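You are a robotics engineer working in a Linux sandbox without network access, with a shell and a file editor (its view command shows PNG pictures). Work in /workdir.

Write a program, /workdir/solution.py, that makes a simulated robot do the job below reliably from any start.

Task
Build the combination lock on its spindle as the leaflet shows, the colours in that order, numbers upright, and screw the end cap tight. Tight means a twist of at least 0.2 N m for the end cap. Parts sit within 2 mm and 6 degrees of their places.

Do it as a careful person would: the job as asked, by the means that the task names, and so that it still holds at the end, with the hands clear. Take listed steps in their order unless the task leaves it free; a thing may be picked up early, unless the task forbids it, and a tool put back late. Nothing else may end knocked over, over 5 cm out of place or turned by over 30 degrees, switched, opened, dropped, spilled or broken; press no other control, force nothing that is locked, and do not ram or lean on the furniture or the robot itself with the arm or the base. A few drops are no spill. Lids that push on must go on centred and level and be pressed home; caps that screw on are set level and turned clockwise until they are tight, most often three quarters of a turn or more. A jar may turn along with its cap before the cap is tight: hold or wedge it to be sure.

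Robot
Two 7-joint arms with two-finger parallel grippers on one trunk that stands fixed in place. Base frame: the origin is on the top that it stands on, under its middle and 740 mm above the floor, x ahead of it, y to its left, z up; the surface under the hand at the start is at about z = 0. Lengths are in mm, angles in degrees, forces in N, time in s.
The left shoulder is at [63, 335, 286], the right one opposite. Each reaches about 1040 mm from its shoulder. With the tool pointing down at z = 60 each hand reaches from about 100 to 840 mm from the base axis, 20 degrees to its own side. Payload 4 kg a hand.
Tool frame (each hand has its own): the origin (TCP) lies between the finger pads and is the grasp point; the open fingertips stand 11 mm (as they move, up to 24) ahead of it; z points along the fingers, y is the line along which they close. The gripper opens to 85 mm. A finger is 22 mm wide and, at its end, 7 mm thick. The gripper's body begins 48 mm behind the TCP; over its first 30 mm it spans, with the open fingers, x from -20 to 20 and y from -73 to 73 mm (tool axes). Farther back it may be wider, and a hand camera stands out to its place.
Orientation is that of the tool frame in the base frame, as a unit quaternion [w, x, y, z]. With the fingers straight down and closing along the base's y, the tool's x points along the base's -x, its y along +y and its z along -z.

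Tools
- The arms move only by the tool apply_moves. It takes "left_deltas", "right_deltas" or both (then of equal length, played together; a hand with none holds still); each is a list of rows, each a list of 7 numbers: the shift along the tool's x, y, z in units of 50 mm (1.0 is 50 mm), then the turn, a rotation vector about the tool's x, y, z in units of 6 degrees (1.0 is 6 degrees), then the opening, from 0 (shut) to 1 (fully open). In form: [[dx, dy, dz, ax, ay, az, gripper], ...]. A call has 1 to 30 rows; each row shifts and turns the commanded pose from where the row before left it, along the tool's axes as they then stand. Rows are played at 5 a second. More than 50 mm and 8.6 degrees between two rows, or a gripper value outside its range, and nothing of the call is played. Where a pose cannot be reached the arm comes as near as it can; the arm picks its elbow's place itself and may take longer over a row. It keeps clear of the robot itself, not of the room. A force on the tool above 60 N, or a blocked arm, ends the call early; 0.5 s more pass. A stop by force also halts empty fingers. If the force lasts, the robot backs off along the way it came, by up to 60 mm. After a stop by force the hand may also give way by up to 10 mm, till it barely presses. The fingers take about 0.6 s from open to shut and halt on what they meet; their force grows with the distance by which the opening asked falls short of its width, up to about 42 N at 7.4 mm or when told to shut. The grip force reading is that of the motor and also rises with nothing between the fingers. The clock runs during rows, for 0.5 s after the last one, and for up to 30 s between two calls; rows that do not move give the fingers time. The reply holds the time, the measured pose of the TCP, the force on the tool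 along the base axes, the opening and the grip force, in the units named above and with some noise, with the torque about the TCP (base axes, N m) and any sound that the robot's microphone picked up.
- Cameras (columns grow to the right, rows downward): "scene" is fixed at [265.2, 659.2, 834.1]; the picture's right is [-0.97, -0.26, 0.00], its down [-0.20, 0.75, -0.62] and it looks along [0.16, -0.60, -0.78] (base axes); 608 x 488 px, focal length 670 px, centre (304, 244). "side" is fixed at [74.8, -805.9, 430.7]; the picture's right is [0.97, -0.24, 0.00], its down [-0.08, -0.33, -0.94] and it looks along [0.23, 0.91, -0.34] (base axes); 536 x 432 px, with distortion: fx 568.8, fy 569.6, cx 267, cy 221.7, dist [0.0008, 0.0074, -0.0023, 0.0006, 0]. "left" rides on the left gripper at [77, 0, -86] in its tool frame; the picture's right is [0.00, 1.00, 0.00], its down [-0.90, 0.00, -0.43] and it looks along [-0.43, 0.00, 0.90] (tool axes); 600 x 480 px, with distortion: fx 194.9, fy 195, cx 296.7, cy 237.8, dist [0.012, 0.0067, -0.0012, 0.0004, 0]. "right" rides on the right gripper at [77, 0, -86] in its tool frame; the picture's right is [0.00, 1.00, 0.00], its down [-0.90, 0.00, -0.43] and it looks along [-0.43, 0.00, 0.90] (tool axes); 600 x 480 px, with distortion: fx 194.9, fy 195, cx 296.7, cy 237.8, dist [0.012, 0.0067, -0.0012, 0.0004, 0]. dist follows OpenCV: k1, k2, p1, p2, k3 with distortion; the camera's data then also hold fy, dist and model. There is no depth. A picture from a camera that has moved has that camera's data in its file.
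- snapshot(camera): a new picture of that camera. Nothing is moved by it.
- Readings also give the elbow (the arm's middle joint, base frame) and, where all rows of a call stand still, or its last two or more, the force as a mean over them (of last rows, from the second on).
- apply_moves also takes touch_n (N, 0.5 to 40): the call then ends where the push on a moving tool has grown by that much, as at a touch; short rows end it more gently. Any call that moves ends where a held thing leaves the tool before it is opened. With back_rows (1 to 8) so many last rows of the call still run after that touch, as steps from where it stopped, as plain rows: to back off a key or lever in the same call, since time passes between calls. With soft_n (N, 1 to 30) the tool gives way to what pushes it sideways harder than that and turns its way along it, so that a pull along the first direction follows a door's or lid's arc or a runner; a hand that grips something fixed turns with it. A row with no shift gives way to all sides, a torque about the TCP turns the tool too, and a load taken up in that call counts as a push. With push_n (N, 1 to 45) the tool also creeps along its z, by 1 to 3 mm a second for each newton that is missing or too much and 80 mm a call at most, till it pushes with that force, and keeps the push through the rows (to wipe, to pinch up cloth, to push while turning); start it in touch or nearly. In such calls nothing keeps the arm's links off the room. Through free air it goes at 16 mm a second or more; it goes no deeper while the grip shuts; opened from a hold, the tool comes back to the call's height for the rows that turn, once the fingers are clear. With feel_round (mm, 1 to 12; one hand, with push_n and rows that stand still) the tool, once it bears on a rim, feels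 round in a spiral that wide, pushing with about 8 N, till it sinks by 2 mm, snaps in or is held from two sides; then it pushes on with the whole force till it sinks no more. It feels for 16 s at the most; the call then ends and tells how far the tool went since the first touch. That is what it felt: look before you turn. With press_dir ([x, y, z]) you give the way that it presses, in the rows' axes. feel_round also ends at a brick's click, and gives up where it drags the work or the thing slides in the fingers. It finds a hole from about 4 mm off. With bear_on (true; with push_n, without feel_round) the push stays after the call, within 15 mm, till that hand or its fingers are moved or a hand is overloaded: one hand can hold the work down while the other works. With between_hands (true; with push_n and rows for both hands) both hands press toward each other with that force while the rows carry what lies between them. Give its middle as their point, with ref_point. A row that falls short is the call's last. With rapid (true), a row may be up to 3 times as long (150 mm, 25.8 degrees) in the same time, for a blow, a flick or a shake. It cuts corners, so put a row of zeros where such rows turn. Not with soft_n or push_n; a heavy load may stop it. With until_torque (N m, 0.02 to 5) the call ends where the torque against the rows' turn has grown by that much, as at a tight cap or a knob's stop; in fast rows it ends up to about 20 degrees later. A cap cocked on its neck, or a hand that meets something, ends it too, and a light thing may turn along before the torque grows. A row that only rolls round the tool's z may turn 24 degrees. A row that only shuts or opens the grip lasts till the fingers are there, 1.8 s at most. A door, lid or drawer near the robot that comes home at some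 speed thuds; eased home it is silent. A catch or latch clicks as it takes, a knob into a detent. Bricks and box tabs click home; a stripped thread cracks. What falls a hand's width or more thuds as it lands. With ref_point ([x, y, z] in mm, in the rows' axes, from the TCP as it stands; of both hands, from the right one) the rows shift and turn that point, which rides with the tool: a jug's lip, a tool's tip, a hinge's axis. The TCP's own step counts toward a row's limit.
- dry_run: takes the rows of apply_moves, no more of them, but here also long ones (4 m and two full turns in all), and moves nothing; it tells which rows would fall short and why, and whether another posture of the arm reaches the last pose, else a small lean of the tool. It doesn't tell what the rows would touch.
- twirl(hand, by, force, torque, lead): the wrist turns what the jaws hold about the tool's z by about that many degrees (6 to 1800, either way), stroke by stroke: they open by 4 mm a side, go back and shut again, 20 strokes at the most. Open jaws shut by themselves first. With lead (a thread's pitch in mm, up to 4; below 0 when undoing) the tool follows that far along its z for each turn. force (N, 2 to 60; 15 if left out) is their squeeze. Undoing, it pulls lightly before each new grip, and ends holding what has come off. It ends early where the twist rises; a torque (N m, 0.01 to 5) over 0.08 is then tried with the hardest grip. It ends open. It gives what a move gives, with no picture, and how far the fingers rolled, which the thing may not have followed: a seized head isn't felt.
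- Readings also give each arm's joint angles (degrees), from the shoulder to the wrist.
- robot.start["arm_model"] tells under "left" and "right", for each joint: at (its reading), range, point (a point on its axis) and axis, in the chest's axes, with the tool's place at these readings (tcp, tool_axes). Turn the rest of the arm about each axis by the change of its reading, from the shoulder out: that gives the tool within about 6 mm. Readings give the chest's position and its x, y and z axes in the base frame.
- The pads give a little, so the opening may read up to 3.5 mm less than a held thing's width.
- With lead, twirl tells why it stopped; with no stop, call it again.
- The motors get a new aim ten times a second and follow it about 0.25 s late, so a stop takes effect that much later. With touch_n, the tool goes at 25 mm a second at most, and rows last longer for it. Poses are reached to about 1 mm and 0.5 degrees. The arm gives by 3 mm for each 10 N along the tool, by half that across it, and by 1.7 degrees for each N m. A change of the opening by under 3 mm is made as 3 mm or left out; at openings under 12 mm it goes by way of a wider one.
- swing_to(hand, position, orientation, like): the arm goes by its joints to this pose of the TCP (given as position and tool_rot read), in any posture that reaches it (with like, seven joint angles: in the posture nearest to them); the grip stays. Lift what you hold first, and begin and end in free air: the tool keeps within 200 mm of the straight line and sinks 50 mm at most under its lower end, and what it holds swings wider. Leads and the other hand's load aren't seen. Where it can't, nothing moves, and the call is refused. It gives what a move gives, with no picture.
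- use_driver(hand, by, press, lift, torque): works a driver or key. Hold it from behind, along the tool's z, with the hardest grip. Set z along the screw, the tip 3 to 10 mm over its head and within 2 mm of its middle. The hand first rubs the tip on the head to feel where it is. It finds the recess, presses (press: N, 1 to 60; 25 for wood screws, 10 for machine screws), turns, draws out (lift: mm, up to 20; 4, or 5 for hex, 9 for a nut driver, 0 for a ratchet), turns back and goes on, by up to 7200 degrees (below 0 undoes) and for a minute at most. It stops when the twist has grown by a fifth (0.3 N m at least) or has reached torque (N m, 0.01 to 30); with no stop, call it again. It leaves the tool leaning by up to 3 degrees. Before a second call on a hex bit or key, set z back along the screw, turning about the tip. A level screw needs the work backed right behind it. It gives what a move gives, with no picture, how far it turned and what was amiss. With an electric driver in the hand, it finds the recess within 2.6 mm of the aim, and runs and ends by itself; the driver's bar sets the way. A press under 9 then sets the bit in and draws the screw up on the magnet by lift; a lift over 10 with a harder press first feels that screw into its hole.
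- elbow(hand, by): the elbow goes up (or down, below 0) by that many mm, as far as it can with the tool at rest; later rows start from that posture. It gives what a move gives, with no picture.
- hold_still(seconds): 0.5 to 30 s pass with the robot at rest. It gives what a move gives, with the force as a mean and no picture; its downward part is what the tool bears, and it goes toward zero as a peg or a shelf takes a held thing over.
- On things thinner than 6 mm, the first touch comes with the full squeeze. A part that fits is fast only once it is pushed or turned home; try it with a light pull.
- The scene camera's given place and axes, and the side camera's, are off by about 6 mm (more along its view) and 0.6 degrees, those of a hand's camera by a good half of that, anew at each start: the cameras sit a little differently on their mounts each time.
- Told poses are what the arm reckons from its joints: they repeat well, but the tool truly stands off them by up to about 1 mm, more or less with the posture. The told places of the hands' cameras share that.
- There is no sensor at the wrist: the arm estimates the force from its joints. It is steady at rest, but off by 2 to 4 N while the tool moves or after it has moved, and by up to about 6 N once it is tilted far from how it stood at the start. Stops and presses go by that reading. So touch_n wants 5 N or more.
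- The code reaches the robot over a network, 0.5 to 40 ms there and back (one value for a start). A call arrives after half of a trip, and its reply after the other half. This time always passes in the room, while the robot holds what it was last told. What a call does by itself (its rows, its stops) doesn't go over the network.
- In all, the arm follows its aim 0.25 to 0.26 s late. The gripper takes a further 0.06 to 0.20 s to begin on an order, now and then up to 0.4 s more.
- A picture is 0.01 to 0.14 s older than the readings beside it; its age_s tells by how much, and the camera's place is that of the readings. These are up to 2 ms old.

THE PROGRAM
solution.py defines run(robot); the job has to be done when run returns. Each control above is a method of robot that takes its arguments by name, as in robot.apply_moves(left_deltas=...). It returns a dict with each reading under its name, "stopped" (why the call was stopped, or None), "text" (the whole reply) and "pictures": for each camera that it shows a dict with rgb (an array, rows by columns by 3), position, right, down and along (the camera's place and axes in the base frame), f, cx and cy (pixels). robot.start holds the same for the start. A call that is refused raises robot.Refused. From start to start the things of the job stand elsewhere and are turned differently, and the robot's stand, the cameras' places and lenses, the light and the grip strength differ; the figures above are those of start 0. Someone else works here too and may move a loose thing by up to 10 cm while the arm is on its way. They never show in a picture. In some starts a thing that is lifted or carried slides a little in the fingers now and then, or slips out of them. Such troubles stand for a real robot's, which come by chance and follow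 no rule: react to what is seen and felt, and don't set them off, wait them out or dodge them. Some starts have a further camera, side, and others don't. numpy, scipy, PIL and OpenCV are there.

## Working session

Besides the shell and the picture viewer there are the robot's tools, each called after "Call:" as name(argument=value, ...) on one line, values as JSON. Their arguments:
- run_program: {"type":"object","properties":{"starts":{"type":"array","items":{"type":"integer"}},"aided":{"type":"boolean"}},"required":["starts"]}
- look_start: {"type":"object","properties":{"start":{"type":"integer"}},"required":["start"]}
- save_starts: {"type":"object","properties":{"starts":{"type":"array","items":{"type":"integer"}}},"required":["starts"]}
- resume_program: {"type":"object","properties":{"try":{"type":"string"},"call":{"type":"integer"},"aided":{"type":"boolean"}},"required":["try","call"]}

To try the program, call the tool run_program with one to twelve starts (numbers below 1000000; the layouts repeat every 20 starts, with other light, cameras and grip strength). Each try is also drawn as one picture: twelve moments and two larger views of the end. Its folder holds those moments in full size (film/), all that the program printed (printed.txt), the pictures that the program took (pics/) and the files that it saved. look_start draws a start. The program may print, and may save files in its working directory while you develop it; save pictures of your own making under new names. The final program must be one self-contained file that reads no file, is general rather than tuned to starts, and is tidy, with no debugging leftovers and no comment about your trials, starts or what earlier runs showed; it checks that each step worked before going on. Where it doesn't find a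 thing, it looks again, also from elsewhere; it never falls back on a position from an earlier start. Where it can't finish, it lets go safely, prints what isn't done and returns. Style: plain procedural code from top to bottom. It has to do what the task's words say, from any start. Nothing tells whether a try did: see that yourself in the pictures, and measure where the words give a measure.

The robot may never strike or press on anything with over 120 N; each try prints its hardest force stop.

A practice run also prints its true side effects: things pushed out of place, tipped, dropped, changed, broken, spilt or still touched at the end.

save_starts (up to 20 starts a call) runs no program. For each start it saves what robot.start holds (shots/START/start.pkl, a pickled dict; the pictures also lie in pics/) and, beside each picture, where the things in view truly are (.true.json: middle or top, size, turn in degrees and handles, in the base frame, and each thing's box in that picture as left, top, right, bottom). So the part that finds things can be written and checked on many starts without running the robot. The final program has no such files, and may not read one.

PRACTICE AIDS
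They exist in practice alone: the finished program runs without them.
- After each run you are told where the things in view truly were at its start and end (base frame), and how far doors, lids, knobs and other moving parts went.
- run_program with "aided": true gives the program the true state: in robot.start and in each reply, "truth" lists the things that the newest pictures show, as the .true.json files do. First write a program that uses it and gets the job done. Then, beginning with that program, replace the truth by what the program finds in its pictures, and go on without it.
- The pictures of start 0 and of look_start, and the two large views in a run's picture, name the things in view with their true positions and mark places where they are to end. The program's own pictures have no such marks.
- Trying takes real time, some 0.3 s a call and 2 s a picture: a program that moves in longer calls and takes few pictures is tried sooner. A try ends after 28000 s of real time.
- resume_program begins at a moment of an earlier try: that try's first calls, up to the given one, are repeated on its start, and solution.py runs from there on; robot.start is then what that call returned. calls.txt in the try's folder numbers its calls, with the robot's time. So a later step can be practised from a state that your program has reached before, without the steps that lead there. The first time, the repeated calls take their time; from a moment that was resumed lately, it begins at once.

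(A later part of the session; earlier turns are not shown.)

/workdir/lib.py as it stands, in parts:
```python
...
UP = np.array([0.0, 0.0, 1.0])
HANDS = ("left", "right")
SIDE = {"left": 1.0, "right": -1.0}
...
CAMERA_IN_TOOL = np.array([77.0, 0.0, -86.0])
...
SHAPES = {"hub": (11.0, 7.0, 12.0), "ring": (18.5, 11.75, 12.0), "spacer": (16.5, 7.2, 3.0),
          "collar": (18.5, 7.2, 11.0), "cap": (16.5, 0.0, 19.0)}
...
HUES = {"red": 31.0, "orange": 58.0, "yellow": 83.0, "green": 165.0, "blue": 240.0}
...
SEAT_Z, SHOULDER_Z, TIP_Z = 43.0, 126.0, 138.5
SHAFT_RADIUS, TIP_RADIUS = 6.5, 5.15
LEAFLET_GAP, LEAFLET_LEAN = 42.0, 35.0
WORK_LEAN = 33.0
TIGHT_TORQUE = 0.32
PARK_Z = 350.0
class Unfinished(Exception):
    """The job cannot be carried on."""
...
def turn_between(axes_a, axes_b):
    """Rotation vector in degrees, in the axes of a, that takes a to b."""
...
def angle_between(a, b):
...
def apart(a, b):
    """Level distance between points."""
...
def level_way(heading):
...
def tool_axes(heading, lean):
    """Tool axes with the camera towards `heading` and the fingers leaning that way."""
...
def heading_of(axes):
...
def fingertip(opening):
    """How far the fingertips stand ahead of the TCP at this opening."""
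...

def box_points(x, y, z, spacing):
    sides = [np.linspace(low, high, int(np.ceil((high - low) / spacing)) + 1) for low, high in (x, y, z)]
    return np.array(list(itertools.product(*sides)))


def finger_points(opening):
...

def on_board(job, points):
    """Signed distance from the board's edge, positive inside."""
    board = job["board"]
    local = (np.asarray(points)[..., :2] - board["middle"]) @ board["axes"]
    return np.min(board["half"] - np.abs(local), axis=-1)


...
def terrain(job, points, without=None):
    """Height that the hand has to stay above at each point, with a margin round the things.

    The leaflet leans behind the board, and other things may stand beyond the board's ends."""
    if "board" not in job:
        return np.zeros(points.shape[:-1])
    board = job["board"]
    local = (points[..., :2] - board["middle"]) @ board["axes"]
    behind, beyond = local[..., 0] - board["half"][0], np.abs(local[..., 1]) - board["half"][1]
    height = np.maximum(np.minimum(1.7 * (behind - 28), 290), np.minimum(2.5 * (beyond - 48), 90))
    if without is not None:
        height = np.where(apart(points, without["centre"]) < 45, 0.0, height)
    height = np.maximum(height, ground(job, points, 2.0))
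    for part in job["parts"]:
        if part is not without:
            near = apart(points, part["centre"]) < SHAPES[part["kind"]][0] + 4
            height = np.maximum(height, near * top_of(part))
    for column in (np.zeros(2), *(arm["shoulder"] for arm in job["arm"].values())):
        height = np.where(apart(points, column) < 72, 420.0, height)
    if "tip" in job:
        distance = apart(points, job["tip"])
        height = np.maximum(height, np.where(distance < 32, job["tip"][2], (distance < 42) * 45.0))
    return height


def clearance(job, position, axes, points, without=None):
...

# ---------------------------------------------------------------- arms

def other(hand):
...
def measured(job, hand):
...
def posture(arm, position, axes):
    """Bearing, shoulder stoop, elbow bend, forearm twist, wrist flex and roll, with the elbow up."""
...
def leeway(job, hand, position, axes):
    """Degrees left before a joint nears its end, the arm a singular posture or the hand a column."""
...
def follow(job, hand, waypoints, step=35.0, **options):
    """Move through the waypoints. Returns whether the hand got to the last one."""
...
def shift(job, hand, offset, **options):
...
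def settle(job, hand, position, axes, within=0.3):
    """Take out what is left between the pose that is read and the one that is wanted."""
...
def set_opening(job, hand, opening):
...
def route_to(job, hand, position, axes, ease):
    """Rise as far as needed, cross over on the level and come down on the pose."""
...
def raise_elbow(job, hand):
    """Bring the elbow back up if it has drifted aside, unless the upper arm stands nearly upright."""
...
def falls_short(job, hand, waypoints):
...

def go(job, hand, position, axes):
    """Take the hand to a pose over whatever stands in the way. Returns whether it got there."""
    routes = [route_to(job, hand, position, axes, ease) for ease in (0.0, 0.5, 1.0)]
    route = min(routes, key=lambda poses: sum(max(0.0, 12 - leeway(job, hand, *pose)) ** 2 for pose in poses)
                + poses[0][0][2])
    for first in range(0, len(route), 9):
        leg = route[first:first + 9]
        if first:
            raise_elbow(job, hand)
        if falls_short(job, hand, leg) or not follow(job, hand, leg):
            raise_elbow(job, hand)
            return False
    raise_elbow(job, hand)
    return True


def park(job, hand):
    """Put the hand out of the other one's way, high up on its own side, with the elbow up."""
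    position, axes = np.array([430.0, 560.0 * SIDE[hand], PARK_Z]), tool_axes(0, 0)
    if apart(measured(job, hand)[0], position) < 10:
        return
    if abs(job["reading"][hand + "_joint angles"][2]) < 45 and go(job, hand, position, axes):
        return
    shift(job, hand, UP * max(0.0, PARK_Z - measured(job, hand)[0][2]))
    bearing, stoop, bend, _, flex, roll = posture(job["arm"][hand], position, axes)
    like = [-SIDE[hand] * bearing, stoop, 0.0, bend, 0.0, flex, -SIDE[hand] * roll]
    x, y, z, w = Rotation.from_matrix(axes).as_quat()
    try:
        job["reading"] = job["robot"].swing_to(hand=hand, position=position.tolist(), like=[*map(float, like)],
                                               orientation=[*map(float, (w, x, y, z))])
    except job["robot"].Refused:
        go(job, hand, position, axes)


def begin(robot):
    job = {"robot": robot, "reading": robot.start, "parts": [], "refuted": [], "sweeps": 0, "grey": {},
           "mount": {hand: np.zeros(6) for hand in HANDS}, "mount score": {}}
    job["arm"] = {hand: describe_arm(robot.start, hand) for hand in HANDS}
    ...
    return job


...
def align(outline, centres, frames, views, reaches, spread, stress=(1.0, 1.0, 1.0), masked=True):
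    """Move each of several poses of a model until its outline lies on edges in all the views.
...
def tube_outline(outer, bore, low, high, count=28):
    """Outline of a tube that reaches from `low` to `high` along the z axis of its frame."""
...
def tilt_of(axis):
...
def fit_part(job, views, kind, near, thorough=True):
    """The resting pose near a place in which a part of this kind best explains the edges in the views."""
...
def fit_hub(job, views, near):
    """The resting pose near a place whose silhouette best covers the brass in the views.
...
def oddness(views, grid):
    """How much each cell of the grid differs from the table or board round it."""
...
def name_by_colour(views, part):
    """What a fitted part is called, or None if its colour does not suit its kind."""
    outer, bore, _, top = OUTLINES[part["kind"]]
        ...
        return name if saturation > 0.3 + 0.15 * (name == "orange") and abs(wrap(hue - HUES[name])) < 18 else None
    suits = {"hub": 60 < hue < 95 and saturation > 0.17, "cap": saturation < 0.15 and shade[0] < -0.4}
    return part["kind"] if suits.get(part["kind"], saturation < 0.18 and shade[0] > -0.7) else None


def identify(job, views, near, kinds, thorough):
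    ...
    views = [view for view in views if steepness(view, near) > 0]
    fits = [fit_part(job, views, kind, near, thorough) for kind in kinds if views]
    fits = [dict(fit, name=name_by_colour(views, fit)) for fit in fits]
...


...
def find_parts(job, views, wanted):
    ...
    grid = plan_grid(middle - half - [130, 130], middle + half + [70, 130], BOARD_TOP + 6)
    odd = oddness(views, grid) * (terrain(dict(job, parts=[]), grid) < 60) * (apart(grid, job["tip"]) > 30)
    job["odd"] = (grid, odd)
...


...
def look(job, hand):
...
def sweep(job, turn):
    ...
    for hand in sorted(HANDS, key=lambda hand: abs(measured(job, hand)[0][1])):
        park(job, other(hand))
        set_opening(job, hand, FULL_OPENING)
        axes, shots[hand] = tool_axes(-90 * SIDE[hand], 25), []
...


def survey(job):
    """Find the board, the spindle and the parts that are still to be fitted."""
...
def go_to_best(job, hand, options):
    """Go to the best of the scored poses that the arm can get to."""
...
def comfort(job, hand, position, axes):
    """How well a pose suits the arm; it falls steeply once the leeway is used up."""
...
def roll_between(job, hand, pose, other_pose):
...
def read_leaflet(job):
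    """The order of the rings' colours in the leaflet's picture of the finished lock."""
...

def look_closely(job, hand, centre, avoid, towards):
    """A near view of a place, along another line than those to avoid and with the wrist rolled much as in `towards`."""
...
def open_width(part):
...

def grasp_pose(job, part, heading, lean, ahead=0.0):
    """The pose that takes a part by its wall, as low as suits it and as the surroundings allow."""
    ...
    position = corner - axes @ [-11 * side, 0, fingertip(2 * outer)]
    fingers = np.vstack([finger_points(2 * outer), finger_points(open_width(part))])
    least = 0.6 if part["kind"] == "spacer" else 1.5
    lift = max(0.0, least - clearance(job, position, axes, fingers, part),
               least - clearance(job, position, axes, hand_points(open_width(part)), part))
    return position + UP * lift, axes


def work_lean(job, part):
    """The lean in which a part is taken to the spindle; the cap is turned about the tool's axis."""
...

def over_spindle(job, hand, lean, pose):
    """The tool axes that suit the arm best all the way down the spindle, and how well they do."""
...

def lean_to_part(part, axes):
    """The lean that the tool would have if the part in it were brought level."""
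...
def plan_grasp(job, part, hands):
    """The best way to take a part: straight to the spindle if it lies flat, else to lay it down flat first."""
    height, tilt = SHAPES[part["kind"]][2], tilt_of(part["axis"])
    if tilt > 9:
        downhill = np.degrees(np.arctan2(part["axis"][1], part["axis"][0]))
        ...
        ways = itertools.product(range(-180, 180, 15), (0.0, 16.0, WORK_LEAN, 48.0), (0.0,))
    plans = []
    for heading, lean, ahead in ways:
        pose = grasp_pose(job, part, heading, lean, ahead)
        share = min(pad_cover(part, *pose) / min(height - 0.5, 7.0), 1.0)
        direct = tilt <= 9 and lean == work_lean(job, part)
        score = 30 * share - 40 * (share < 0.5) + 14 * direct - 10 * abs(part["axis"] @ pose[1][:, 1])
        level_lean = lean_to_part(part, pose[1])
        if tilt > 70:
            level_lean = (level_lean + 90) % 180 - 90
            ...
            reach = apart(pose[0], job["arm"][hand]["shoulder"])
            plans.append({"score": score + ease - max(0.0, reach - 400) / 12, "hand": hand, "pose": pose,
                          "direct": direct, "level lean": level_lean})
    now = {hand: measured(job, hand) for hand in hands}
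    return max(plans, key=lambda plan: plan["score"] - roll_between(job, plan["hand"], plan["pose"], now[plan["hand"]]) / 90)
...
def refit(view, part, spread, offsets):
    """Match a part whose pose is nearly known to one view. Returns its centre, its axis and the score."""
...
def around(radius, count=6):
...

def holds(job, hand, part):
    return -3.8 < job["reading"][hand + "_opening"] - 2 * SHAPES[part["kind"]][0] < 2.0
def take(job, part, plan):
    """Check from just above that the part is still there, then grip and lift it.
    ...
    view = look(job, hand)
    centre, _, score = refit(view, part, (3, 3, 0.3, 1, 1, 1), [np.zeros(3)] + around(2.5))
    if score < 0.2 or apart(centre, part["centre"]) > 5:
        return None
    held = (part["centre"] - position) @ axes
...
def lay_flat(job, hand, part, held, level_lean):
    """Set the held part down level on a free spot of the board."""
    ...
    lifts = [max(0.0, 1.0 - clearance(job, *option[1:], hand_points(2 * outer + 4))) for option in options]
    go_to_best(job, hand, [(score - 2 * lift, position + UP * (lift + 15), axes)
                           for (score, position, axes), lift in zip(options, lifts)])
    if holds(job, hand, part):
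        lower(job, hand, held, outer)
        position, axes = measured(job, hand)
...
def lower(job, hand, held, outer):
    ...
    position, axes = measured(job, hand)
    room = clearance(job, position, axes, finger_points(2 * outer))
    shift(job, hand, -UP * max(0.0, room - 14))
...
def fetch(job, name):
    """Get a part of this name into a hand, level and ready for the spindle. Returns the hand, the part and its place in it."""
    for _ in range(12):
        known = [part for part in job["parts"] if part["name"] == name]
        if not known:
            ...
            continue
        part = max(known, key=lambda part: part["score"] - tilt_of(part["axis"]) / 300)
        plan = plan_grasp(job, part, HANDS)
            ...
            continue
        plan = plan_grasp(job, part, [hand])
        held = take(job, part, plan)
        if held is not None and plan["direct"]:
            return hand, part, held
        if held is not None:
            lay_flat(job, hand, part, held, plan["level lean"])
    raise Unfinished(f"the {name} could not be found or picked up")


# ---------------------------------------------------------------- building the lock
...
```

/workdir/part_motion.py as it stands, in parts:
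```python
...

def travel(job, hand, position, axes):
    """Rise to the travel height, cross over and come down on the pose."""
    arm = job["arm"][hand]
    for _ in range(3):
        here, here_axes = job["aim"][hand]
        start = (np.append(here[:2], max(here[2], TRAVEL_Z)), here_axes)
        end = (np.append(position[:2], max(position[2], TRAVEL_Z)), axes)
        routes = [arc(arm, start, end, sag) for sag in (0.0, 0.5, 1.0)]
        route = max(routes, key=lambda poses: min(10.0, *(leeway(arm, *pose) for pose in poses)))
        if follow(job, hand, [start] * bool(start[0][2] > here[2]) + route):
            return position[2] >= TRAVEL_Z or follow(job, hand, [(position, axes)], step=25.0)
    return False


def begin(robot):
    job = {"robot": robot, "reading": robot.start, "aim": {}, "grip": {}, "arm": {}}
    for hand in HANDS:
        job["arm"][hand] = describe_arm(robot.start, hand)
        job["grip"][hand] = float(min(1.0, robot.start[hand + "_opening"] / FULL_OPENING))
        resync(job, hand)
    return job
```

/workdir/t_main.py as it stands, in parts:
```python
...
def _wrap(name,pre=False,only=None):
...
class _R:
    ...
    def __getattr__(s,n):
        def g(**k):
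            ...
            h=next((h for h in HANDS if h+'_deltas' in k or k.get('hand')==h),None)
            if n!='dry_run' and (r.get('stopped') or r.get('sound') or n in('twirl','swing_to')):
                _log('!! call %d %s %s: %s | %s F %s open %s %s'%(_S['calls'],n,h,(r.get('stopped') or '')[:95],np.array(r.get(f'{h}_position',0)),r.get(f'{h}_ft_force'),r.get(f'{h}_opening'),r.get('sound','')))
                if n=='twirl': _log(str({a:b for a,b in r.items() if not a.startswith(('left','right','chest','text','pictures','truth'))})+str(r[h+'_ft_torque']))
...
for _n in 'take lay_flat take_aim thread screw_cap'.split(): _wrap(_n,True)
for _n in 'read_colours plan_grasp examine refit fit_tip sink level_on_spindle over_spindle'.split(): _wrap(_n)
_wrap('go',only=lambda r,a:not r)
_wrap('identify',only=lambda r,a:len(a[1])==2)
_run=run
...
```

View /workdir/v/a.png

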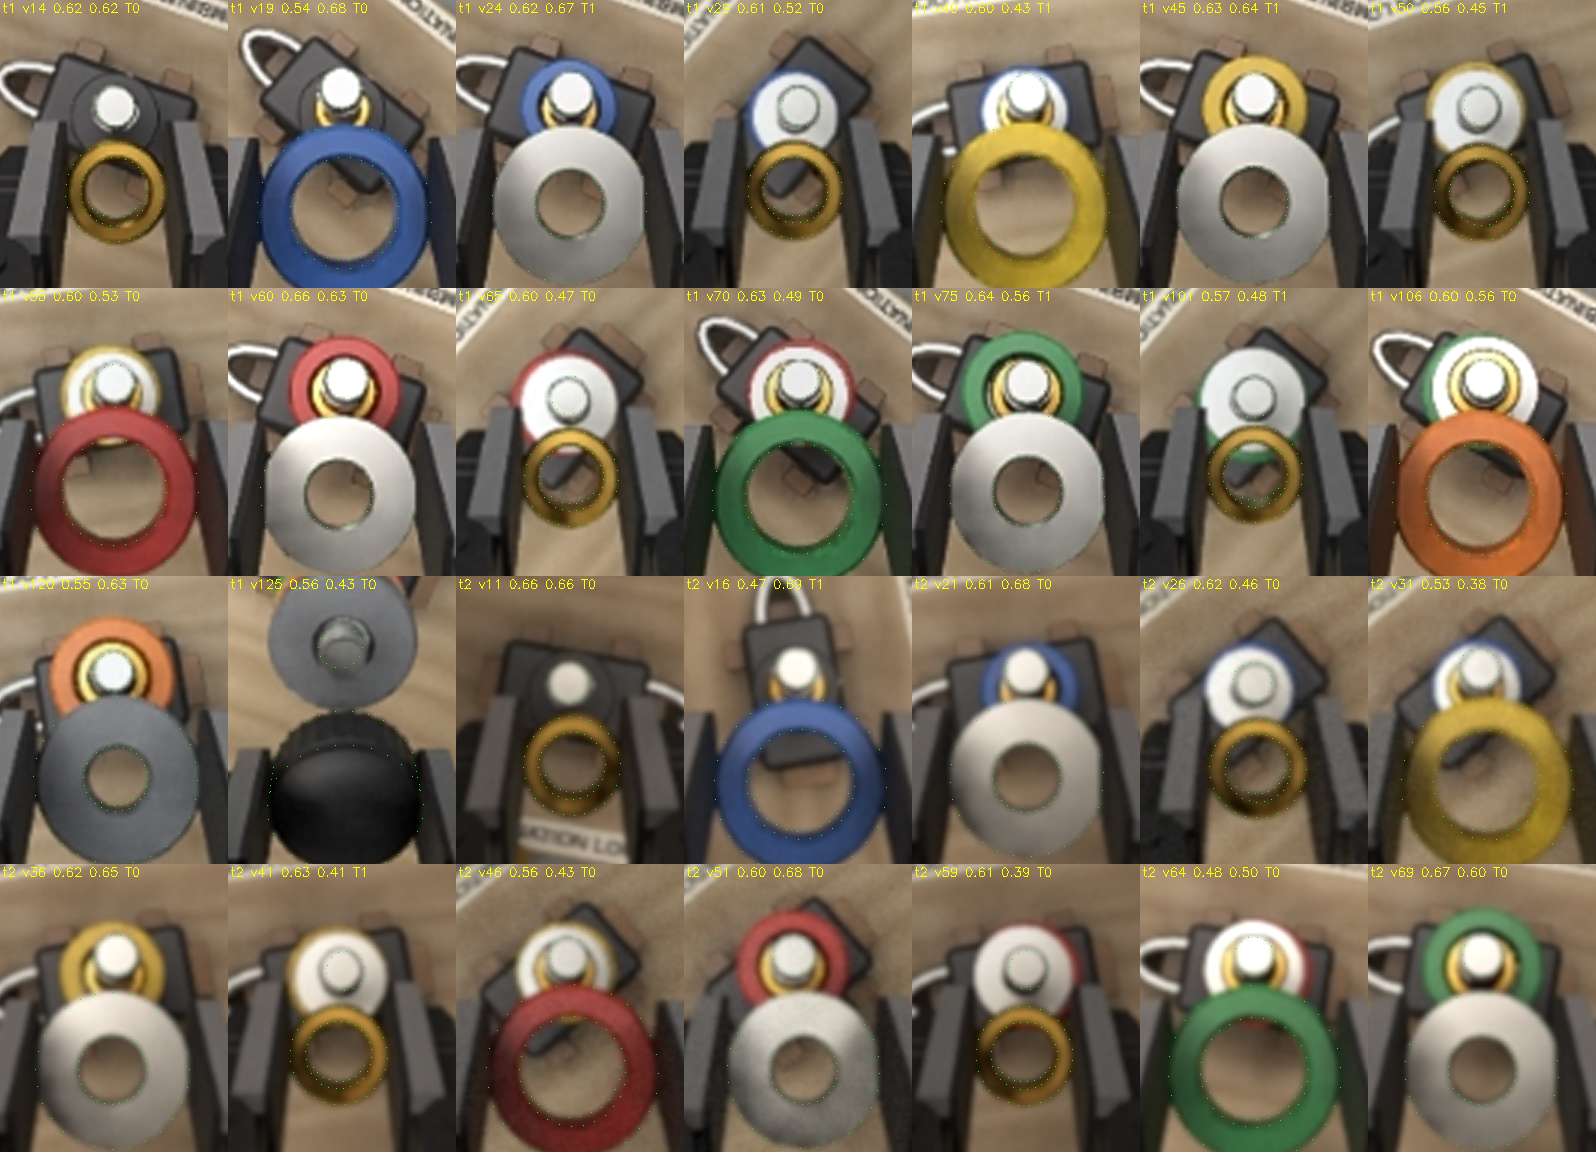

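```bash
cd /workdir && python3 - <<'E'
p='src/p2_motion.py'; s=open(p).read()
a=s.index('def box_points('); b=s.index('def on_board(')
s=s[:a]+'''def hand_boxes(opening):
    """Boxes round the fingertips, the fingers, the gripper, its camera and the wrist: x, y and z spans in the tool frame."""
    gap, tip, half = opening / 2, fingertip(opening), max(opening / 2 + 32, 45)
    return np.array([[(-11, 11), (gap, gap + 8), (tip - 18, tip)], [(-11, 11), (-gap - 8, -gap), (tip - 18, tip)],
                     [(-14, 14), (gap, gap + 22), (tip - 45, tip - 18)], [(-14, 14), (-gap - 22, -gap), (tip - 45, tip - 18)],
                     [(-20, 20), (-half, half), (-80, -40)], [(-56, 97), (-25, 25), (-124, -86)],
                     [(-48, 78), (-50, 50), (-170, -110)], [(-48, 48), (-48, 48), (-330, -170)]])


def hand_points(opening):
    """Points that fill the hand's boxes, closest together at the fingertips."""
    points = []
    for box, spacing in zip(hand_boxes(opening), (6, 6, 14, 14, 21, 26, 34, 34)):
        points += itertools.product(*(np.linspace(low, high, int(np.ceil((high - low) / spacing)) + 1) for low, high in box))
    return np.array(points)


'''+s[b:]
s=s.replace('''        distance = apart(points, job["tip"])
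        height = np.maximum(height, np.where(distance < 32, job["tip"][2], (distance < 42) * 45.0))
    return height
''','''        local = (points - job["tip"])[..., :2] @ board["axes"]
        height = np.maximum(height, SEAT_Z * np.all((local > LOCK_BODY[0]) & (local < LOCK_BODY[1]), axis=-1))
        if without is None:
            height = np.maximum(height, (apart(points, job["tip"]) < 34) * (TIP_Z + 9))
    return height
''')
s=s.replace('''    The leaflet leans behind the board, and other things may stand beyond the board's ends."""''','''    The leaflet leans behind the board, and other things may stand beyond the board's ends. For taking
    a part, `without` leaves that part out, and the spindle too, which room_to_spindle() judges more finely."""''')
s=s.replace('''# ---------------------------------------------------------------- arms
''','''def room_to_spindle(job, position, axes, opening):
    """Distance from the hand to the spindle and the parts on it."""
    levels = np.arange(SEAT_Z, TIP_Z + 4, 5.0)
    points = ((np.append(job["tip"][:2], 0.0) + levels[:, None] * UP - position) @ axes)[:, None]
    boxes = hand_boxes(opening)
    distances = np.linalg.norm(np.maximum(np.maximum(boxes[..., 0] - points, points - boxes[..., 1]), 0), axis=-1)
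    return np.min(distances.min(axis=1) - np.where(levels < job["stack top"], SHAPES["ring"][0], SHAFT_RADIUS))


# ---------------------------------------------------------------- arms
''')
a=s.index('def go(job'); b=s.index('def begin(')
s=s[:a]+'''def travel(job, hand, position, axes):
    """Take the hand to a pose over whatever stands in the way. Returns whether it got there."""
    routes = [route_to(job, hand, position, axes, ease) for ease in (0.0, 0.5, 1.0)]
    route = min(routes, key=lambda poses: sum(max(0.0, 12 - leeway(job, hand, *pose)) ** 2 for pose in poses)
                + poses[0][0][2])
    for first in range(0, len(route), 9):
        leg = route[first:first + 9]
        if falls_short(job, hand, leg) or not follow(job, hand, leg):
            return False
        raise_elbow(job, hand)
    return True


def swing(job, hand, position, axes):
    """Rise high and go by the joints to above a pose, in the posture with the elbow up."""
    shift(job, hand, UP * max(0.0, PARK_Z - measured(job, hand)[0][2]))
    if measured(job, hand)[0][2] < PARK_Z - 60:
        return False
    position = np.append(position[:2], max(position[2], PARK_Z))
    bearing, stoop, bend, twist, flex, roll = posture(job["arm"][hand], position, axes)
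    like = [-SIDE[hand] * bearing, stoop, 0.0, bend, 0.0, flex, -SIDE[hand] * roll]
    x, y, z, w = Rotation.from_matrix(axes).as_quat()
    try:
        job["reading"] = job["robot"].swing_to(hand=hand, position=position.tolist(), like=[*map(float, like)],
                                               orientation=[*map(float, (w, x, y, z))])
    except job["robot"].Refused:
        return False
    return not job["reading"]["stopped"]


def go(job, hand, position, axes):
    """Travel to a pose; where the arm's posture bars the way, change it first. A stop ends the attempt."""
    job["reading"] = dict(job["reading"], stopped=None)
    return travel(job, hand, position, axes) or (
        not job["reading"]["stopped"] and swing(job, hand, position, tool_axes(heading_of(axes), 0))
        and travel(job, hand, position, axes))


def park(job, hand):
    """Put the hand out of the other one's way, high up on its own side, with the elbow up."""
    position, axes = np.array([430.0, 560.0 * SIDE[hand], PARK_Z]), tool_axes(0, 0)
    if apart(measured(job, hand)[0], position) > 10:
        if abs(job["reading"][hand + "_joint angles"][2]) < 45 or not swing(job, hand, position, axes):
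            go(job, hand, position, axes)


'''+s[b:]
s=s.replace('"refuted": [], "sweeps": 0, "grey": {},','"refuted": [], "failed": [], "sweeps": 0, "grey": {},').replace('"mount score": {}}','"mount score": {}, "stack top": SEAT_Z}')
s=s.replace("bearing, stoop, bend, twist, flex, roll = posture(job[\"arm\"][hand], position, axes)\n    like","bearing, stoop, bend, _, flex, roll = posture(job[\"arm\"][hand], position, axes)\n    like")
open(p,'w').write(s)

p='src/p1_head.py'; s=open(p).read()
s=s.replace('''LEAFLET_GAP,''','''# Corners of the lock's body with its shackle and nest, from the spindle along the board's axes.
LOCK_BODY = np.array([[-33.0, -66.0], [33.0, 45.0]])
LEAFLET_GAP,''')
open(p,'w').write(s)

p='src/p4_find.py'; s=open(p).read()
s=s.replace('fits = [fit_part(job, views, kind, near, thorough) for kind in kinds if views]','fits = [fit_hub(job, views, near) if kind == "hub" else fit_part(job, views, kind, near, thorough)\n            for kind in kinds if views]')
s=s.replace('''    suits = {"hub": 60 < hue < 95''','''    suits = {"hub": 60 < hue < 100''')
s=s.replace('''    odd = oddness(views, grid) * (terrain(dict(job, parts=[]), grid) < 60) * (apart(grid, job["tip"]) > 30)''','''    odd = oddness(views, grid) * (terrain(dict(job, parts=[]), grid) < 60)''')
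open(p,'w').write(s)

p='src/p5_look.py'; s=open(p).read()
a=s.index('def look_closely(')
s=s[:a]+'''def look_closely(job, hand, centre, avoid, towards, aside=30.0):
    """A near view of a place, along another line than those to avoid and with the wrist rolled much as in `towards`."""
    points, options = hand_points(job["reading"][hand + "_opening"]), []
    for heading, lean, side in itertools.product(range(-180, 180, 20), (5, 20, 33, 50), (-aside, aside)):
        axes = tool_axes(heading, lean)
        position = centre - axes @ [12, side, 58]
        lift = max(0.0, 12 - clearance(job, position, axes, points))
        position = position + UP * lift
        sight = position + axes @ CAMERA_IN_TOOL - centre
        line = centre + np.linspace(0, min(1.0, (TIP_Z - centre[2]) / sight[2]), 12)[:, None] * sight
        hidden = 1 < np.min(apart(line, job["tip"])) < 26
        novelty = min(angle_between(sight, way) for way in avoid)
        options.append((comfort(job, hand, position, axes) - lift / 3 + min(novelty, 28) / 2 - 15 * hidden
                        - roll_between(job, hand, (position, axes), towards) / 15, position, axes))
    go_to_best(job, hand, options)
    return look(job, hand)


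'''
open(p,'w').write(s)

p='src/p6_work.py'; s=open(p).read()
s=s.replace('''    fingers = np.vstack([finger_points(2 * outer), finger_points(open_width(part))])
    least = 0.6 if part["kind"] == "spacer" else 1.5
    lift = max(0.0, least - clearance(job, position, axes, fingers, part),
               least - clearance(job, position, axes, hand_points(open_width(part)), part))
    return position + UP * lift, axes
''','''    least = 0.6 if part["kind"] == "spacer" else 1.5
    return position + UP * max(0.0, least - clearance(job, position, axes, points, part)), axes
''').replace('def grasp_pose(job, part, heading, lean, ahead=0.0):','def grasp_pose(job, part, points, heading, lean, ahead):')
s=s.replace('''    plans = []
    for heading, lean, ahead in ways:
        pose = grasp_pose(job, part, heading, lean, ahead)
''','''    points = np.vstack([hand_points(open_width(part)), hand_points(2 * outer)[:FINGERTIP_POINTS]])
    failed = [plan for plan in job["failed"] if apart(plan["place"], part["centre"]) < 15]
    plans = []
    for heading, lean, ahead in ways:
        pose = grasp_pose(job, part, points, heading, lean, ahead)
''').replace('''    height, tilt = SHAPES[part["kind"]][2], tilt_of(part["axis"])
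''','''    (outer, _, height), tilt = SHAPES[part["kind"]], tilt_of(part["axis"])
''').replace('hand_points(2 * outer)[:FINGERTIP_POINTS]','hand_points(2 * outer)')
s=s.replace('''        level_lean = lean_to_part(part, pose[1])
''','''        score -= 8 * max(0.0, 8 - room_to_spindle(job, *pose, open_width(part)))
        level_lean = lean_to_part(part, pose[1])
''')
s=s.replace('''            plans.append({"score": score + ease - max(0.0, reach - 400) / 12, "hand": hand, "pose": pose,
                          "direct": direct, "level lean": level_lean})
''','''            tried = sum(4 + 12 * (np.linalg.norm(turn_between(plan["pose"][1], pose[1])) < 25)
                        for plan in failed if plan["hand"] == hand)
            plans.append({"score": score + ease - max(0.0, reach - 400) / 12 - tried, "hand": hand, "pose": pose,
                          "place": part["centre"], "direct": direct, "level lean": level_lean})
''')
s=s.replace('''    centre, _, score = refit(view, part, (3, 3, 0.3, 1, 1, 1), [np.zeros(3)] + around(2.5))
    if score < 0.2 or apart(centre, part["centre"]) > 5:
''','''    if part["kind"] == "hub":
        centre, score = map(fit_hub(job, [view], part["centre"]).get, ("centre", "score"))
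    else:
        centre, _, score = refit(view, part, (3, 3, 0.3, 1, 1, 1), [np.zeros(3)] + around(2.5))
    if score < 0.2 or apart(centre, part["centre"]) > 5:
''')
s=s.replace('room = clearance(job, position, axes, finger_points(2 * outer))','room = clearance(job, position, axes, hand_points(2 * outer))')
s=s.replace('''    go_to_best(job, hand, [(score - 2 * lift, position + UP * (lift + 15), axes)
                           for (score, position, axes), lift in zip(options, lifts)])
    if holds(job, hand, part):
''','''    go_to_best(job, hand, [(score - 2 * lift, position + UP * (lift + 15), axes)
                           for (score, position, axes), lift in zip(options, lifts)], part)
    if holds(job, hand, part):
''').replace(', lifts)], part)',', lifts)])')
a=s.index('        part = max(known, key='); b=s.index('        park(job, other(hand))\n        set_opening(job, hand, open_width(part))')
s=s[:a]+'''        part, plan = max(((part, plan_grasp(job, part, HANDS)) for part in known),
                         key=lambda pair: pair[1]["score"] + 60 * min(pair[0]["score"], 0.55))
        hand = plan["hand"]
'''+s[b:]
s=s.replace('''        plan = plan_grasp(job, part, [hand])
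        held = take(job, part, plan)
        if held is not None and plan["direct"]:
            return hand, part, held
        if held is not None:
            lay_flat(job, hand, part, held, plan["level lean"])
''','''        plan = plan_grasp(job, part, [hand])
        held = take(job, part, plan) if room_to_spindle(job, *plan["pose"], open_width(part)) > 3 else None
        if held is None:
            job["failed"].append(plan)
        elif plan["direct"]:
            return hand, part, held
        else:
            lay_flat(job, hand, part, held, plan["level lean"])
''').replace("for _ in range(12):\n        known","for _ in range(16):\n        known")
open(p,'w').write(s)
E
cat > src/p7_build.py <<'E'
# ---------------------------------------------------------------- building the lock

def fit_tip(job, view):
    """The middle of the spindle's end face in a view from above, and how well it was matched."""
    starts = job["tip"] + np.array([np.zeros(3)] + around(2.0) + around(4.0, 12) + around(6.0, 16))
    centres, _, scores = align(tube_outline(TIP_RADIUS, 0, -0.01, 0), starts, [np.eye(3)] * len(starts), [view],
                               (2, 1.5, 1.5), (4, 4, 0.05, 0.05, 0.05, 0.05))
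    return centres[np.argmax(scores)], scores.max()


def take_aim(job, hand, part, held):
    """Hold the part beside the spindle, with the camera over the tip, and measure both in one picture.

    Returns the pose in which the part's underside is centred on the tip, or None if that cannot be found."""
    outer, _, height = SHAPES[part["kind"]]
    lean = work_lean(job, part)
    for axes in spindle_axes(job, hand, lean)[:3]:
        beside = job["tip"] + UP * (height / 2 + 12) - level_way(heading_of(axes)) * (outer + 9 if lean else 68)
        arrived = go(job, hand, beside - axes @ held, axes)
        if not holds(job, hand, part):
            break
        if arrived:
            view = look(job, hand)
            position, axes = measured(job, hand)
            guess = dict(part, centre=view["tool"][0] + axes @ held, axis=UP)
            centre, _, score = refit(view, guess, (2, 2, 0.5, 1, 1, 1), [np.zeros(3)] + around(2.0) + around(4.5, 10))
            tip, tip_score = fit_tip(job, view)
            if min(score, tip_score) > 0.25:
                job["tip"] = np.append(tip[:2], TIP_Z)
                return position + tip - centre + UP * height / 2, axes
    return None


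def sink(job, hand, aim, axes, level):
    """Lower the held part until its underside is at this level or it meets something. Returns the level reached."""
    for _ in range(2):
        if follow(job, hand, [(aim + UP * (level - TIP_Z), axes)], step=2.5, touch_n=6) or is_empty(job, hand):
            break
    return TIP_Z + measured(job, hand)[0][2] - aim[2]


def thread(job, hand, aim, axes, start, goal, slack, nudges):
    """Slide the held part down the spindle from one level to another, trying a little to each side where it catches.

    Returns the level reached."""
    level = start
    for nudge in [np.zeros(3)] + nudges:
        here = measured(job, hand)[0]
        if here[2] < aim[2] + start - TIP_Z - 1:
            start = level + 3
            shift(job, hand, UP * 3)
        settle(job, hand, aim + nudge + UP * (start - TIP_Z), axes)
        level = sink(job, hand, aim + nudge, axes, goal)
        if level < goal + slack or is_empty(job, hand):
            break
    return level


def withdraw(job, hand, part):
    set_opening(job, hand, open_width(part))
    shift(job, hand, UP * max(0.0, TIP_Z + 48 - measured(job, hand)[0][2]), step=15.0)


def level_on_spindle(job, hand, part, seat):
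    """The level at which a slanted view shows the part's underside on the spindle, or None if it is not there."""
    height = SHAPES[part["kind"]][2]
    guess = dict(part, centre=np.append(job["tip"][:2], seat + height / 2), axis=UP)
    view = look_closely(job, hand, guess["centre"], [UP], measured(job, hand), 115.0)
    centre, _, score = refit(view, guess, (0.7, 0.7, 4, 2, 2, 2), [UP * rise for rise in np.arange(0, TIP_Z - seat, 3)])
    seen = score > 0.25 and name_by_colour([view], dict(guess, centre=centre)) == part["name"]
    return centre[2] - height / 2 if seen else None


def fit(job, name, seat):
    """Fetch a part and slide it down the spindle onto its seat."""
    for _ in range(6):
        hand, part, held = fetch(job, name)
        aim = take_aim(job, hand, part, held)
        goal = max(seat + (4.5 if name == "spacer" else 0.3), 0.0 if work_lean(job, part) else 70.0)
        reached = np.inf if aim is None else thread(job, hand, *aim, TIP_Z + 8, goal, 3.0, around(0.8) + around(1.6))
        if reached > TIP_Z - 5 and holds(job, hand, part):
            shift(job, hand, UP * 15)
            lay_flat(job, hand, part, held, work_lean(job, part))
            continue
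        withdraw(job, hand, part)
        level = level_on_spindle(job, hand, part, seat)
        if reached < goal + 3 or (level is not None and level < seat + 4):
            job["stack top"] = seat + SHAPES[part["kind"]][2]
            return
        survey(job)
    raise Unfinished(f"the {name} could not be put on the spindle")


def screw_cap(job):
    """Set the cap on the spindle's thread and turn it until it is tight."""
    for _ in range(5):
        hand, part, held = fetch(job, "cap")
        found = take_aim(job, hand, part, held)
        if found is not None:
            aim, axes = found
            top = thread(job, hand, aim + 9 * axes[:, 1], axes, TIP_Z + 8, TIP_Z - 6, 0.0, [])
            shift(job, hand, UP * 6)
            level = thread(job, hand, aim, axes, top + 5, top - 10, 7.8, around(1.5) + around(3.0, 10))
            if level < top - 2.2 and holds(job, hand, part):
                for _ in range(4):
                    job["reading"] = job["robot"].twirl(hand=hand, by=1800, force=15, torque=TIGHT_TORQUE, lead=1.5)
                    if job["reading"]["stopped"]:
                        break
                tight = "torque asked" in (job["reading"]["stopped"] or "")
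                withdraw(job, hand, part)
                level = level_on_spindle(job, hand, part, job["stack top"])
                if tight:
                    return
        if holds(job, hand, part):
            shift(job, hand, UP * 15)
            lay_flat(job, hand, part, held, 0.0)
        else:
            survey(job)
    raise Unfinished("the cap could not be screwed tight")


def stack_of(colours):
    """The parts in the order of the leaflet, each with the level of its seat."""
    steps, level = [], SEAT_Z
    for colour in colours:
        steps += [("hub", level), (colour, level), ("spacer", level + 12.2)]
        level += 15.5
    return steps[:-1] + [("collar", steps[-1][1])]


def run(robot):
    job = begin(robot)
    job["to fit"] = [name for name, _ in stack_of(HUES)] + ["cap"]
    try:
        while "tip" not in job and job["sweeps"] < 3:
            survey(job)
        if "tip" not in job:
            raise Unfinished("the board with the lock was not found")
        steps = stack_of(read_leaflet(job))
        job["to fit"] = [name for name, _ in steps] + ["cap"]
        for name, seat in steps:
            fit(job, name, seat)
            job["to fit"].remove(name)
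        screw_cap(job)
    except Unfinished as trouble:
        print(f"Not done: {trouble}. Still to fit: {', '.join(job['to fit'])}.")
    for hand in HANDS:
        park(job, hand)
E
python3 - <<'E'
p='/workdir/src/p6_work.py'; s=open(p).read()
a=s.index('def over_spindle('); b=s.index('def lean_to_part(')
s=s[:a]+'''def spindle_axes(job, hand, lean):
    """Tool axes with this lean, in the order in which they suit the arm all the way down the spindle."""
    others = {key: value for key, value in job.items() if key != "tip"}
    options = []
    for heading in range(-180, 180, 10):
        axes = tool_axes(heading, lean)
        low, high = (np.append(job["tip"][:2], z) - axes @ [-8.5, 0, 22] for z in (SEAT_Z if lean else 70, TIP_Z + 30))
        beside = high - (30 if lean else 68) * level_way(heading)
        score = min(comfort(job, hand, position, axes) for position in (low, high, beside))
        score += min(0.0, *(clearance(others, position, axes, hand_points(50)) - 8 for position in (low, beside)))
        options.append((score - roll_between(job, hand, (high, axes), measured(job, hand)) / 60, axes))
    return [axes for _, axes in sorted(options, key=lambda option: -option[0])]


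'''+s[b:]
s=s.replace('''def holds(''','''def is_empty(job, hand):
    return job["reading"][hand + "_opening"] < 10


def holds(''')
open(p,'w').write(s)
p='/workdir/t_main.py'; s=open(p).read()
s=s.replace(' over_spindle','').replace("_wrap('go',only=lambda r,a:not r)","_wrap('travel',only=lambda r,a:not r)\n_wrap('fit_hub',only=lambda r,a:len(a[1])==1)").replace("r.get('sound')","r.get('heard')").replace("r.get('sound','')","r.get('heard','')")
s=s.replace("for _n in 'read_colours plan_grasp examine","for _n in 'read_colours examine").replace("_wrap('identify'","_wrap('plan_grasp',only=lambda r,a:len(a[2])==1)\n_wrap('identify'")
open(p,'w').write(s)
E
cd /workdir && python3 build.py t_main.py && python3 -c "import solution" && python3 -m pyflakes lib.py 2>&1 | head; grep -n finger_points lib.py
```

```text
python3.13: No module named pyflakes
```

Call:
run_program(starts=[21,22,28,31], aided=true)

```text
start 21: the program ran to its end; ended at 1255 s after 924 calls; force stops 0; side effects: none; picture: runs/013_start21/film.png
truly, at the start (base frame, mm): code hub middle [278.0, 93.0, 15.0], turned 61.0 degrees; blue number ring middle [278.0, -233.0, 15.0], turned 54.0 degrees; spacer ring middle [345.0, 260.0, 19.0], turned -90.0 degrees; code hub middle [290.0, 300.0, 15.0], turned 5.0 degrees; yellow number ring middle [158.0, -270.0, 14.0], turned 84.0 degrees; spacer ring middle [345.0, 192.0, 19.0], turned -90.0 degrees; code hub middle [179.0, 77.0, 15.0], turned 80.0 degrees; red number ring middle [351.0, -241.0, 15.0], turned 110.0 degrees; spacer ring middle [345.0, 124.0, 19.0], turned -90.0 degrees; code hub middle [221.0, 356.0, 6.0], turned -151.0 degrees; green number ring middle [264.0, -135.0, 15.0], turned -153.0 degrees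; spacer ring middle [345.0, 56.0, 19.0], turned -90.0 degrees; code hub middle [177.0, 131.0, 15.0], turned 31.0 degrees; orange number ring middle [192.0, -126.0, 15.0], turned 38.0 degrees; reset collar middle [370.0, -43.0, 15.0], turned -105.0 degrees; end cap middle [397.0, -127.0, 19.0], turned 136.0 degrees
truly, at the end (base frame, mm): code hub middle [235.0, 21.0, 80.0], turned 50.0 degrees; blue number ring middle [237.0, 21.0, 49.0], turned 21.0 degrees; spacer ring middle [235.0, 20.0, 104.0], turned -128.0 degrees; code hub middle [235.0, 21.0, 96.0], turned 30.0 degrees; yellow number ring middle [235.0, 22.0, 65.0], turned 150.0 degrees; spacer ring middle [235.0, 20.0, 88.0], turned -103.0 degrees; code hub middle [235.0, 20.0, 49.0], turned -134.0 degrees; red number ring middle [235.0, 21.0, 80.0], turned 163.0 degrees; spacer ring middle [235.0, 20.0, 72.0], turned -103.0 degrees; code hub middle [235.0, 20.0, 111.0], turned -141.0 degrees; green number ring middle [234.0, 20.0, 96.0], turned 174.0 degrees; spacer ring middle [235.0, 20.0, 57.0], turned -111.0 degrees; code hub middle [235.0, 21.0, 65.0], turned 31.0 degrees; orange number ring middle [236.0, 20.0, 111.0], turned 23.0 degrees; reset collar middle [236.0, 20.0, 123.0], turned -34.0 degrees; end cap middle [235.0, 20.0, 138.0], turned 142.0 degrees
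sim 1255.2 cpu 172 pics 110 calls 921

start 22: the program ran to its end; ended at 1243 s after 948 calls; force stops 0; side effects: none; picture: runs/013_start22/film.png
truly, at the start (base frame, mm): code hub middle [204.0, -63.0, 12.0], turned -23.0 degrees; blue number ring middle [278.0, -380.0, 15.0], turned -115.0 degrees; spacer ring middle [395.0, 159.0, 19.0], turned -90.0 degrees; code hub middle [359.0, 217.0, 15.0], turned 171.0 degrees; yellow number ring middle [340.0, -341.0, 15.0], turned 108.0 degrees; spacer ring middle [395.0, 91.0, 19.0], turned -90.0 degrees; code hub middle [218.0, 189.0, 15.0], turned 0.0 degrees; red number ring middle [260.0, 52.0, 15.0], turned -170.0 degrees; spacer ring middle [395.0, 23.0, 19.0], turned -90.0 degrees; code hub middle [310.0, 61.0, 15.0], turned -170.0 degrees; green number ring middle [226.0, -169.0, 15.0], turned 83.0 degrees; spacer ring middle [395.0, -45.0, 19.0], turned -90.0 degrees; code hub middle [484.0, 160.0, 11.0], turned 56.0 degrees; orange number ring middle [198.0, -287.0, 11.0], turned 51.0 degrees; reset collar middle [426.0, -292.0, 15.0], turned -19.0 degrees; end cap middle [467.0, 12.0, 19.0], turned 167.0 degrees
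truly, at the end (base frame, mm): code hub middle [286.0, -80.0, 80.0], turned -46.0 degrees; blue number ring middle [286.0, -80.0, 49.0], turned -33.0 degrees; spacer ring middle [285.0, -80.0, 57.0], turned -159.0 degrees; code hub middle [286.0, -80.0, 49.0], turned 102.0 degrees; yellow number ring middle [286.0, -80.0, 65.0], turned 144.0 degrees; spacer ring middle [285.0, -80.0, 73.0], turned -177.0 degrees; code hub middle [286.0, -80.0, 65.0], turned 40.0 degrees; red number ring middle [285.0, -81.0, 80.0], turned -165.0 degrees; spacer ring middle [285.0, -80.0, 104.0], turned -156.0 degrees; code hub middle [285.0, -80.0, 111.0], turned 137.0 degrees; green number ring middle [286.0, -79.0, 96.0], turned 96.0 degrees; spacer ring middle [286.0, -80.0, 88.0], turned -49.0 degrees; code hub middle [286.0, -80.0, 96.0], turned 88.0 degrees; orange number ring middle [286.0, -80.0, 111.0], turned 85.0 degrees; reset collar middle [286.0, -80.0, 123.0], turned 5.0 degrees; end cap middle [285.0, -79.0, 138.0], turned 119.0 degrees
sim 1242.9 cpu 163 pics 119 calls 948

start 28: the program ran to its end; ended at 1158 s after 921 calls; force stops 0; side effects: none; picture: runs/013_start28/film.png
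truly, at the start (base frame, mm): code hub middle [281.0, -105.0, 15.0], turned 17.0 degrees; blue number ring middle [332.0, -374.0, 15.0], turned 124.0 degrees; spacer ring middle [345.0, 110.0, 19.0], turned -90.0 degrees; code hub middle [208.0, -47.0, 15.0], turned -58.0 degrees; yellow number ring middle [150.0, -159.0, 12.0], turned -71.0 degrees; spacer ring middle [345.0, 42.0, 19.0], turned -90.0 degrees; code hub middle [152.0, -54.0, 11.0], turned 168.0 degrees; red number ring middle [226.0, -266.0, 15.0], turned 6.0 degrees; spacer ring middle [345.0, -26.0, 19.0], turned -90.0 degrees; code hub middle [153.0, 75.0, 11.0], turned -50.0 degrees; green number ring middle [188.0, -349.0, 15.0], turned 139.0 degrees; spacer ring middle [345.0, -94.0, 19.0], turned -90.0 degrees; code hub middle [90.0, -204.0, 6.0], turned 144.0 degrees; orange number ring middle [249.0, -324.0, 15.0], turned 93.0 degrees; reset collar middle [337.0, -226.0, 15.0], turned 20.0 degrees; end cap middle [427.0, -145.0, 16.0], turned -123.0 degrees
truly, at the end (base frame, mm): code hub middle [235.0, -130.0, 65.0], turned 46.0 degrees; blue number ring middle [234.0, -130.0, 49.0], turned -175.0 degrees; spacer ring middle [345.0, 110.0, 19.0], turned -90.0 degrees; code hub middle [192.0, -96.0, 15.0], turned -60.0 degrees; yellow number ring middle [233.0, -129.0, 65.0], turned -180.0 degrees; spacer ring middle [234.0, -130.0, 57.0], turned -160.0 degrees; code hub middle [152.0, -54.0, 11.0], turned 169.0 degrees; red number ring middle [226.0, -266.0, 15.0], turned 6.0 degrees; spacer ring middle [236.0, -131.0, 73.0], turned -61.0 degrees; code hub middle [153.0, 75.0, 11.0], turned -48.0 degrees; green number ring middle [188.0, -349.0, 15.0], turned 139.0 degrees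; spacer ring middle [345.0, -94.0, 19.0], turned -90.0 degrees; code hub middle [235.0, -130.0, 49.0], turned 119.0 degrees; orange number ring middle [249.0, -324.0, 15.0], turned 93.0 degrees; reset collar middle [337.0, -226.0, 15.0], turned 20.0 degrees; end cap middle [427.0, -145.0, 16.0], turned -123.0 degrees
Not done: the hub could not be found or picked up. Still to fit: hub, red, spacer, hub, green, spacer, hub, orange, collar, cap.
sim 1158.1 cpu 97 pics 99 calls 921

start 31: the program ran to its end; ended at 1101 s after 833 calls; force stops 0; side effects: none; picture: runs/013_start31/film.png
truly, at the start (base frame, mm): code hub middle [197.0, 53.0, 10.0], turned 80.0 degrees; blue number ring middle [199.0, -231.0, 11.0], turned 94.0 degrees; spacer ring middle [395.0, 209.0, 19.0], turned -90.0 degrees; code hub middle [217.0, -40.0, 15.0], turned -158.0 degrees; yellow number ring middle [292.0, -327.0, 15.0], turned 121.0 degrees; spacer ring middle [395.0, 141.0, 19.0], turned -90.0 degrees; code hub middle [362.0, 275.0, 15.0], turned 171.0 degrees; red number ring middle [202.0, 119.0, 12.0], turned -162.0 degrees; spacer ring middle [395.0, 73.0, 19.0], turned -90.0 degrees; code hub middle [337.0, 198.0, 15.0], turned -135.0 degrees; green number ring middle [375.0, -278.0, 15.0], turned -170.0 degrees; spacer ring middle [395.0, 5.0, 19.0], turned -90.0 degrees; code hub middle [268.0, 118.0, 15.0], turned 74.0 degrees; orange number ring middle [255.0, -218.0, 15.0], turned -90.0 degrees; reset collar middle [454.0, 138.0, 15.0], turned 51.0 degrees; end cap middle [422.0, -127.0, 19.0], turned 5.0 degrees
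truly, at the end (base frame, mm): blue number ring middle [285.0, -28.0, 49.0], turned 131.0 degrees; spacer ring middle [285.0, -30.0, 88.0], turned -149.0 degrees; code hub middle [285.0, -29.0, 96.0], turned -169.0 degrees; yellow number ring middle [286.0, -29.0, 65.0], turned 131.0 degrees; spacer ring middle [285.0, -29.0, 57.0], turned -151.0 degrees; code hub middle [286.0, -29.0, 65.0], turned 101.0 degrees; red number ring middle [285.0, -29.0, 80.0], turned 156.0 degrees; spacer ring middle [285.0, -29.0, 73.0], turned -158.0 degrees; code hub middle [285.0, -29.0, 80.0], turned 178.0 degrees; green number ring middle [286.0, -29.0, 96.0], turned -113.0 degrees; spacer ring middle [285.0, -29.0, 104.0], turned 165.0 degrees; code hub middle [285.0, -29.0, 49.0], turned 110.0 degrees; orange number ring middle [286.0, -29.0, 111.0], turned -81.0 degrees; reset collar middle [286.0, -30.0, 123.0], turned -27.0 degrees; end cap middle [286.0, -29.0, 138.0], turned 42.0 degrees; green crew t-shirt middle [344.0, 509.0, 57.0], its own corners (two of the hem, then the upper outer ends) [[253.0, 545.0, 6.0], [292.0, 515.0, 5.0], [237.0, 420.0, 14.0], [255.0, 480.0, 5.0]], the middle of its top edge [382.0, 504.0, 101.0], 11% lying open
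sim 1100.6 cpu 89 pics 106 calls 833
```

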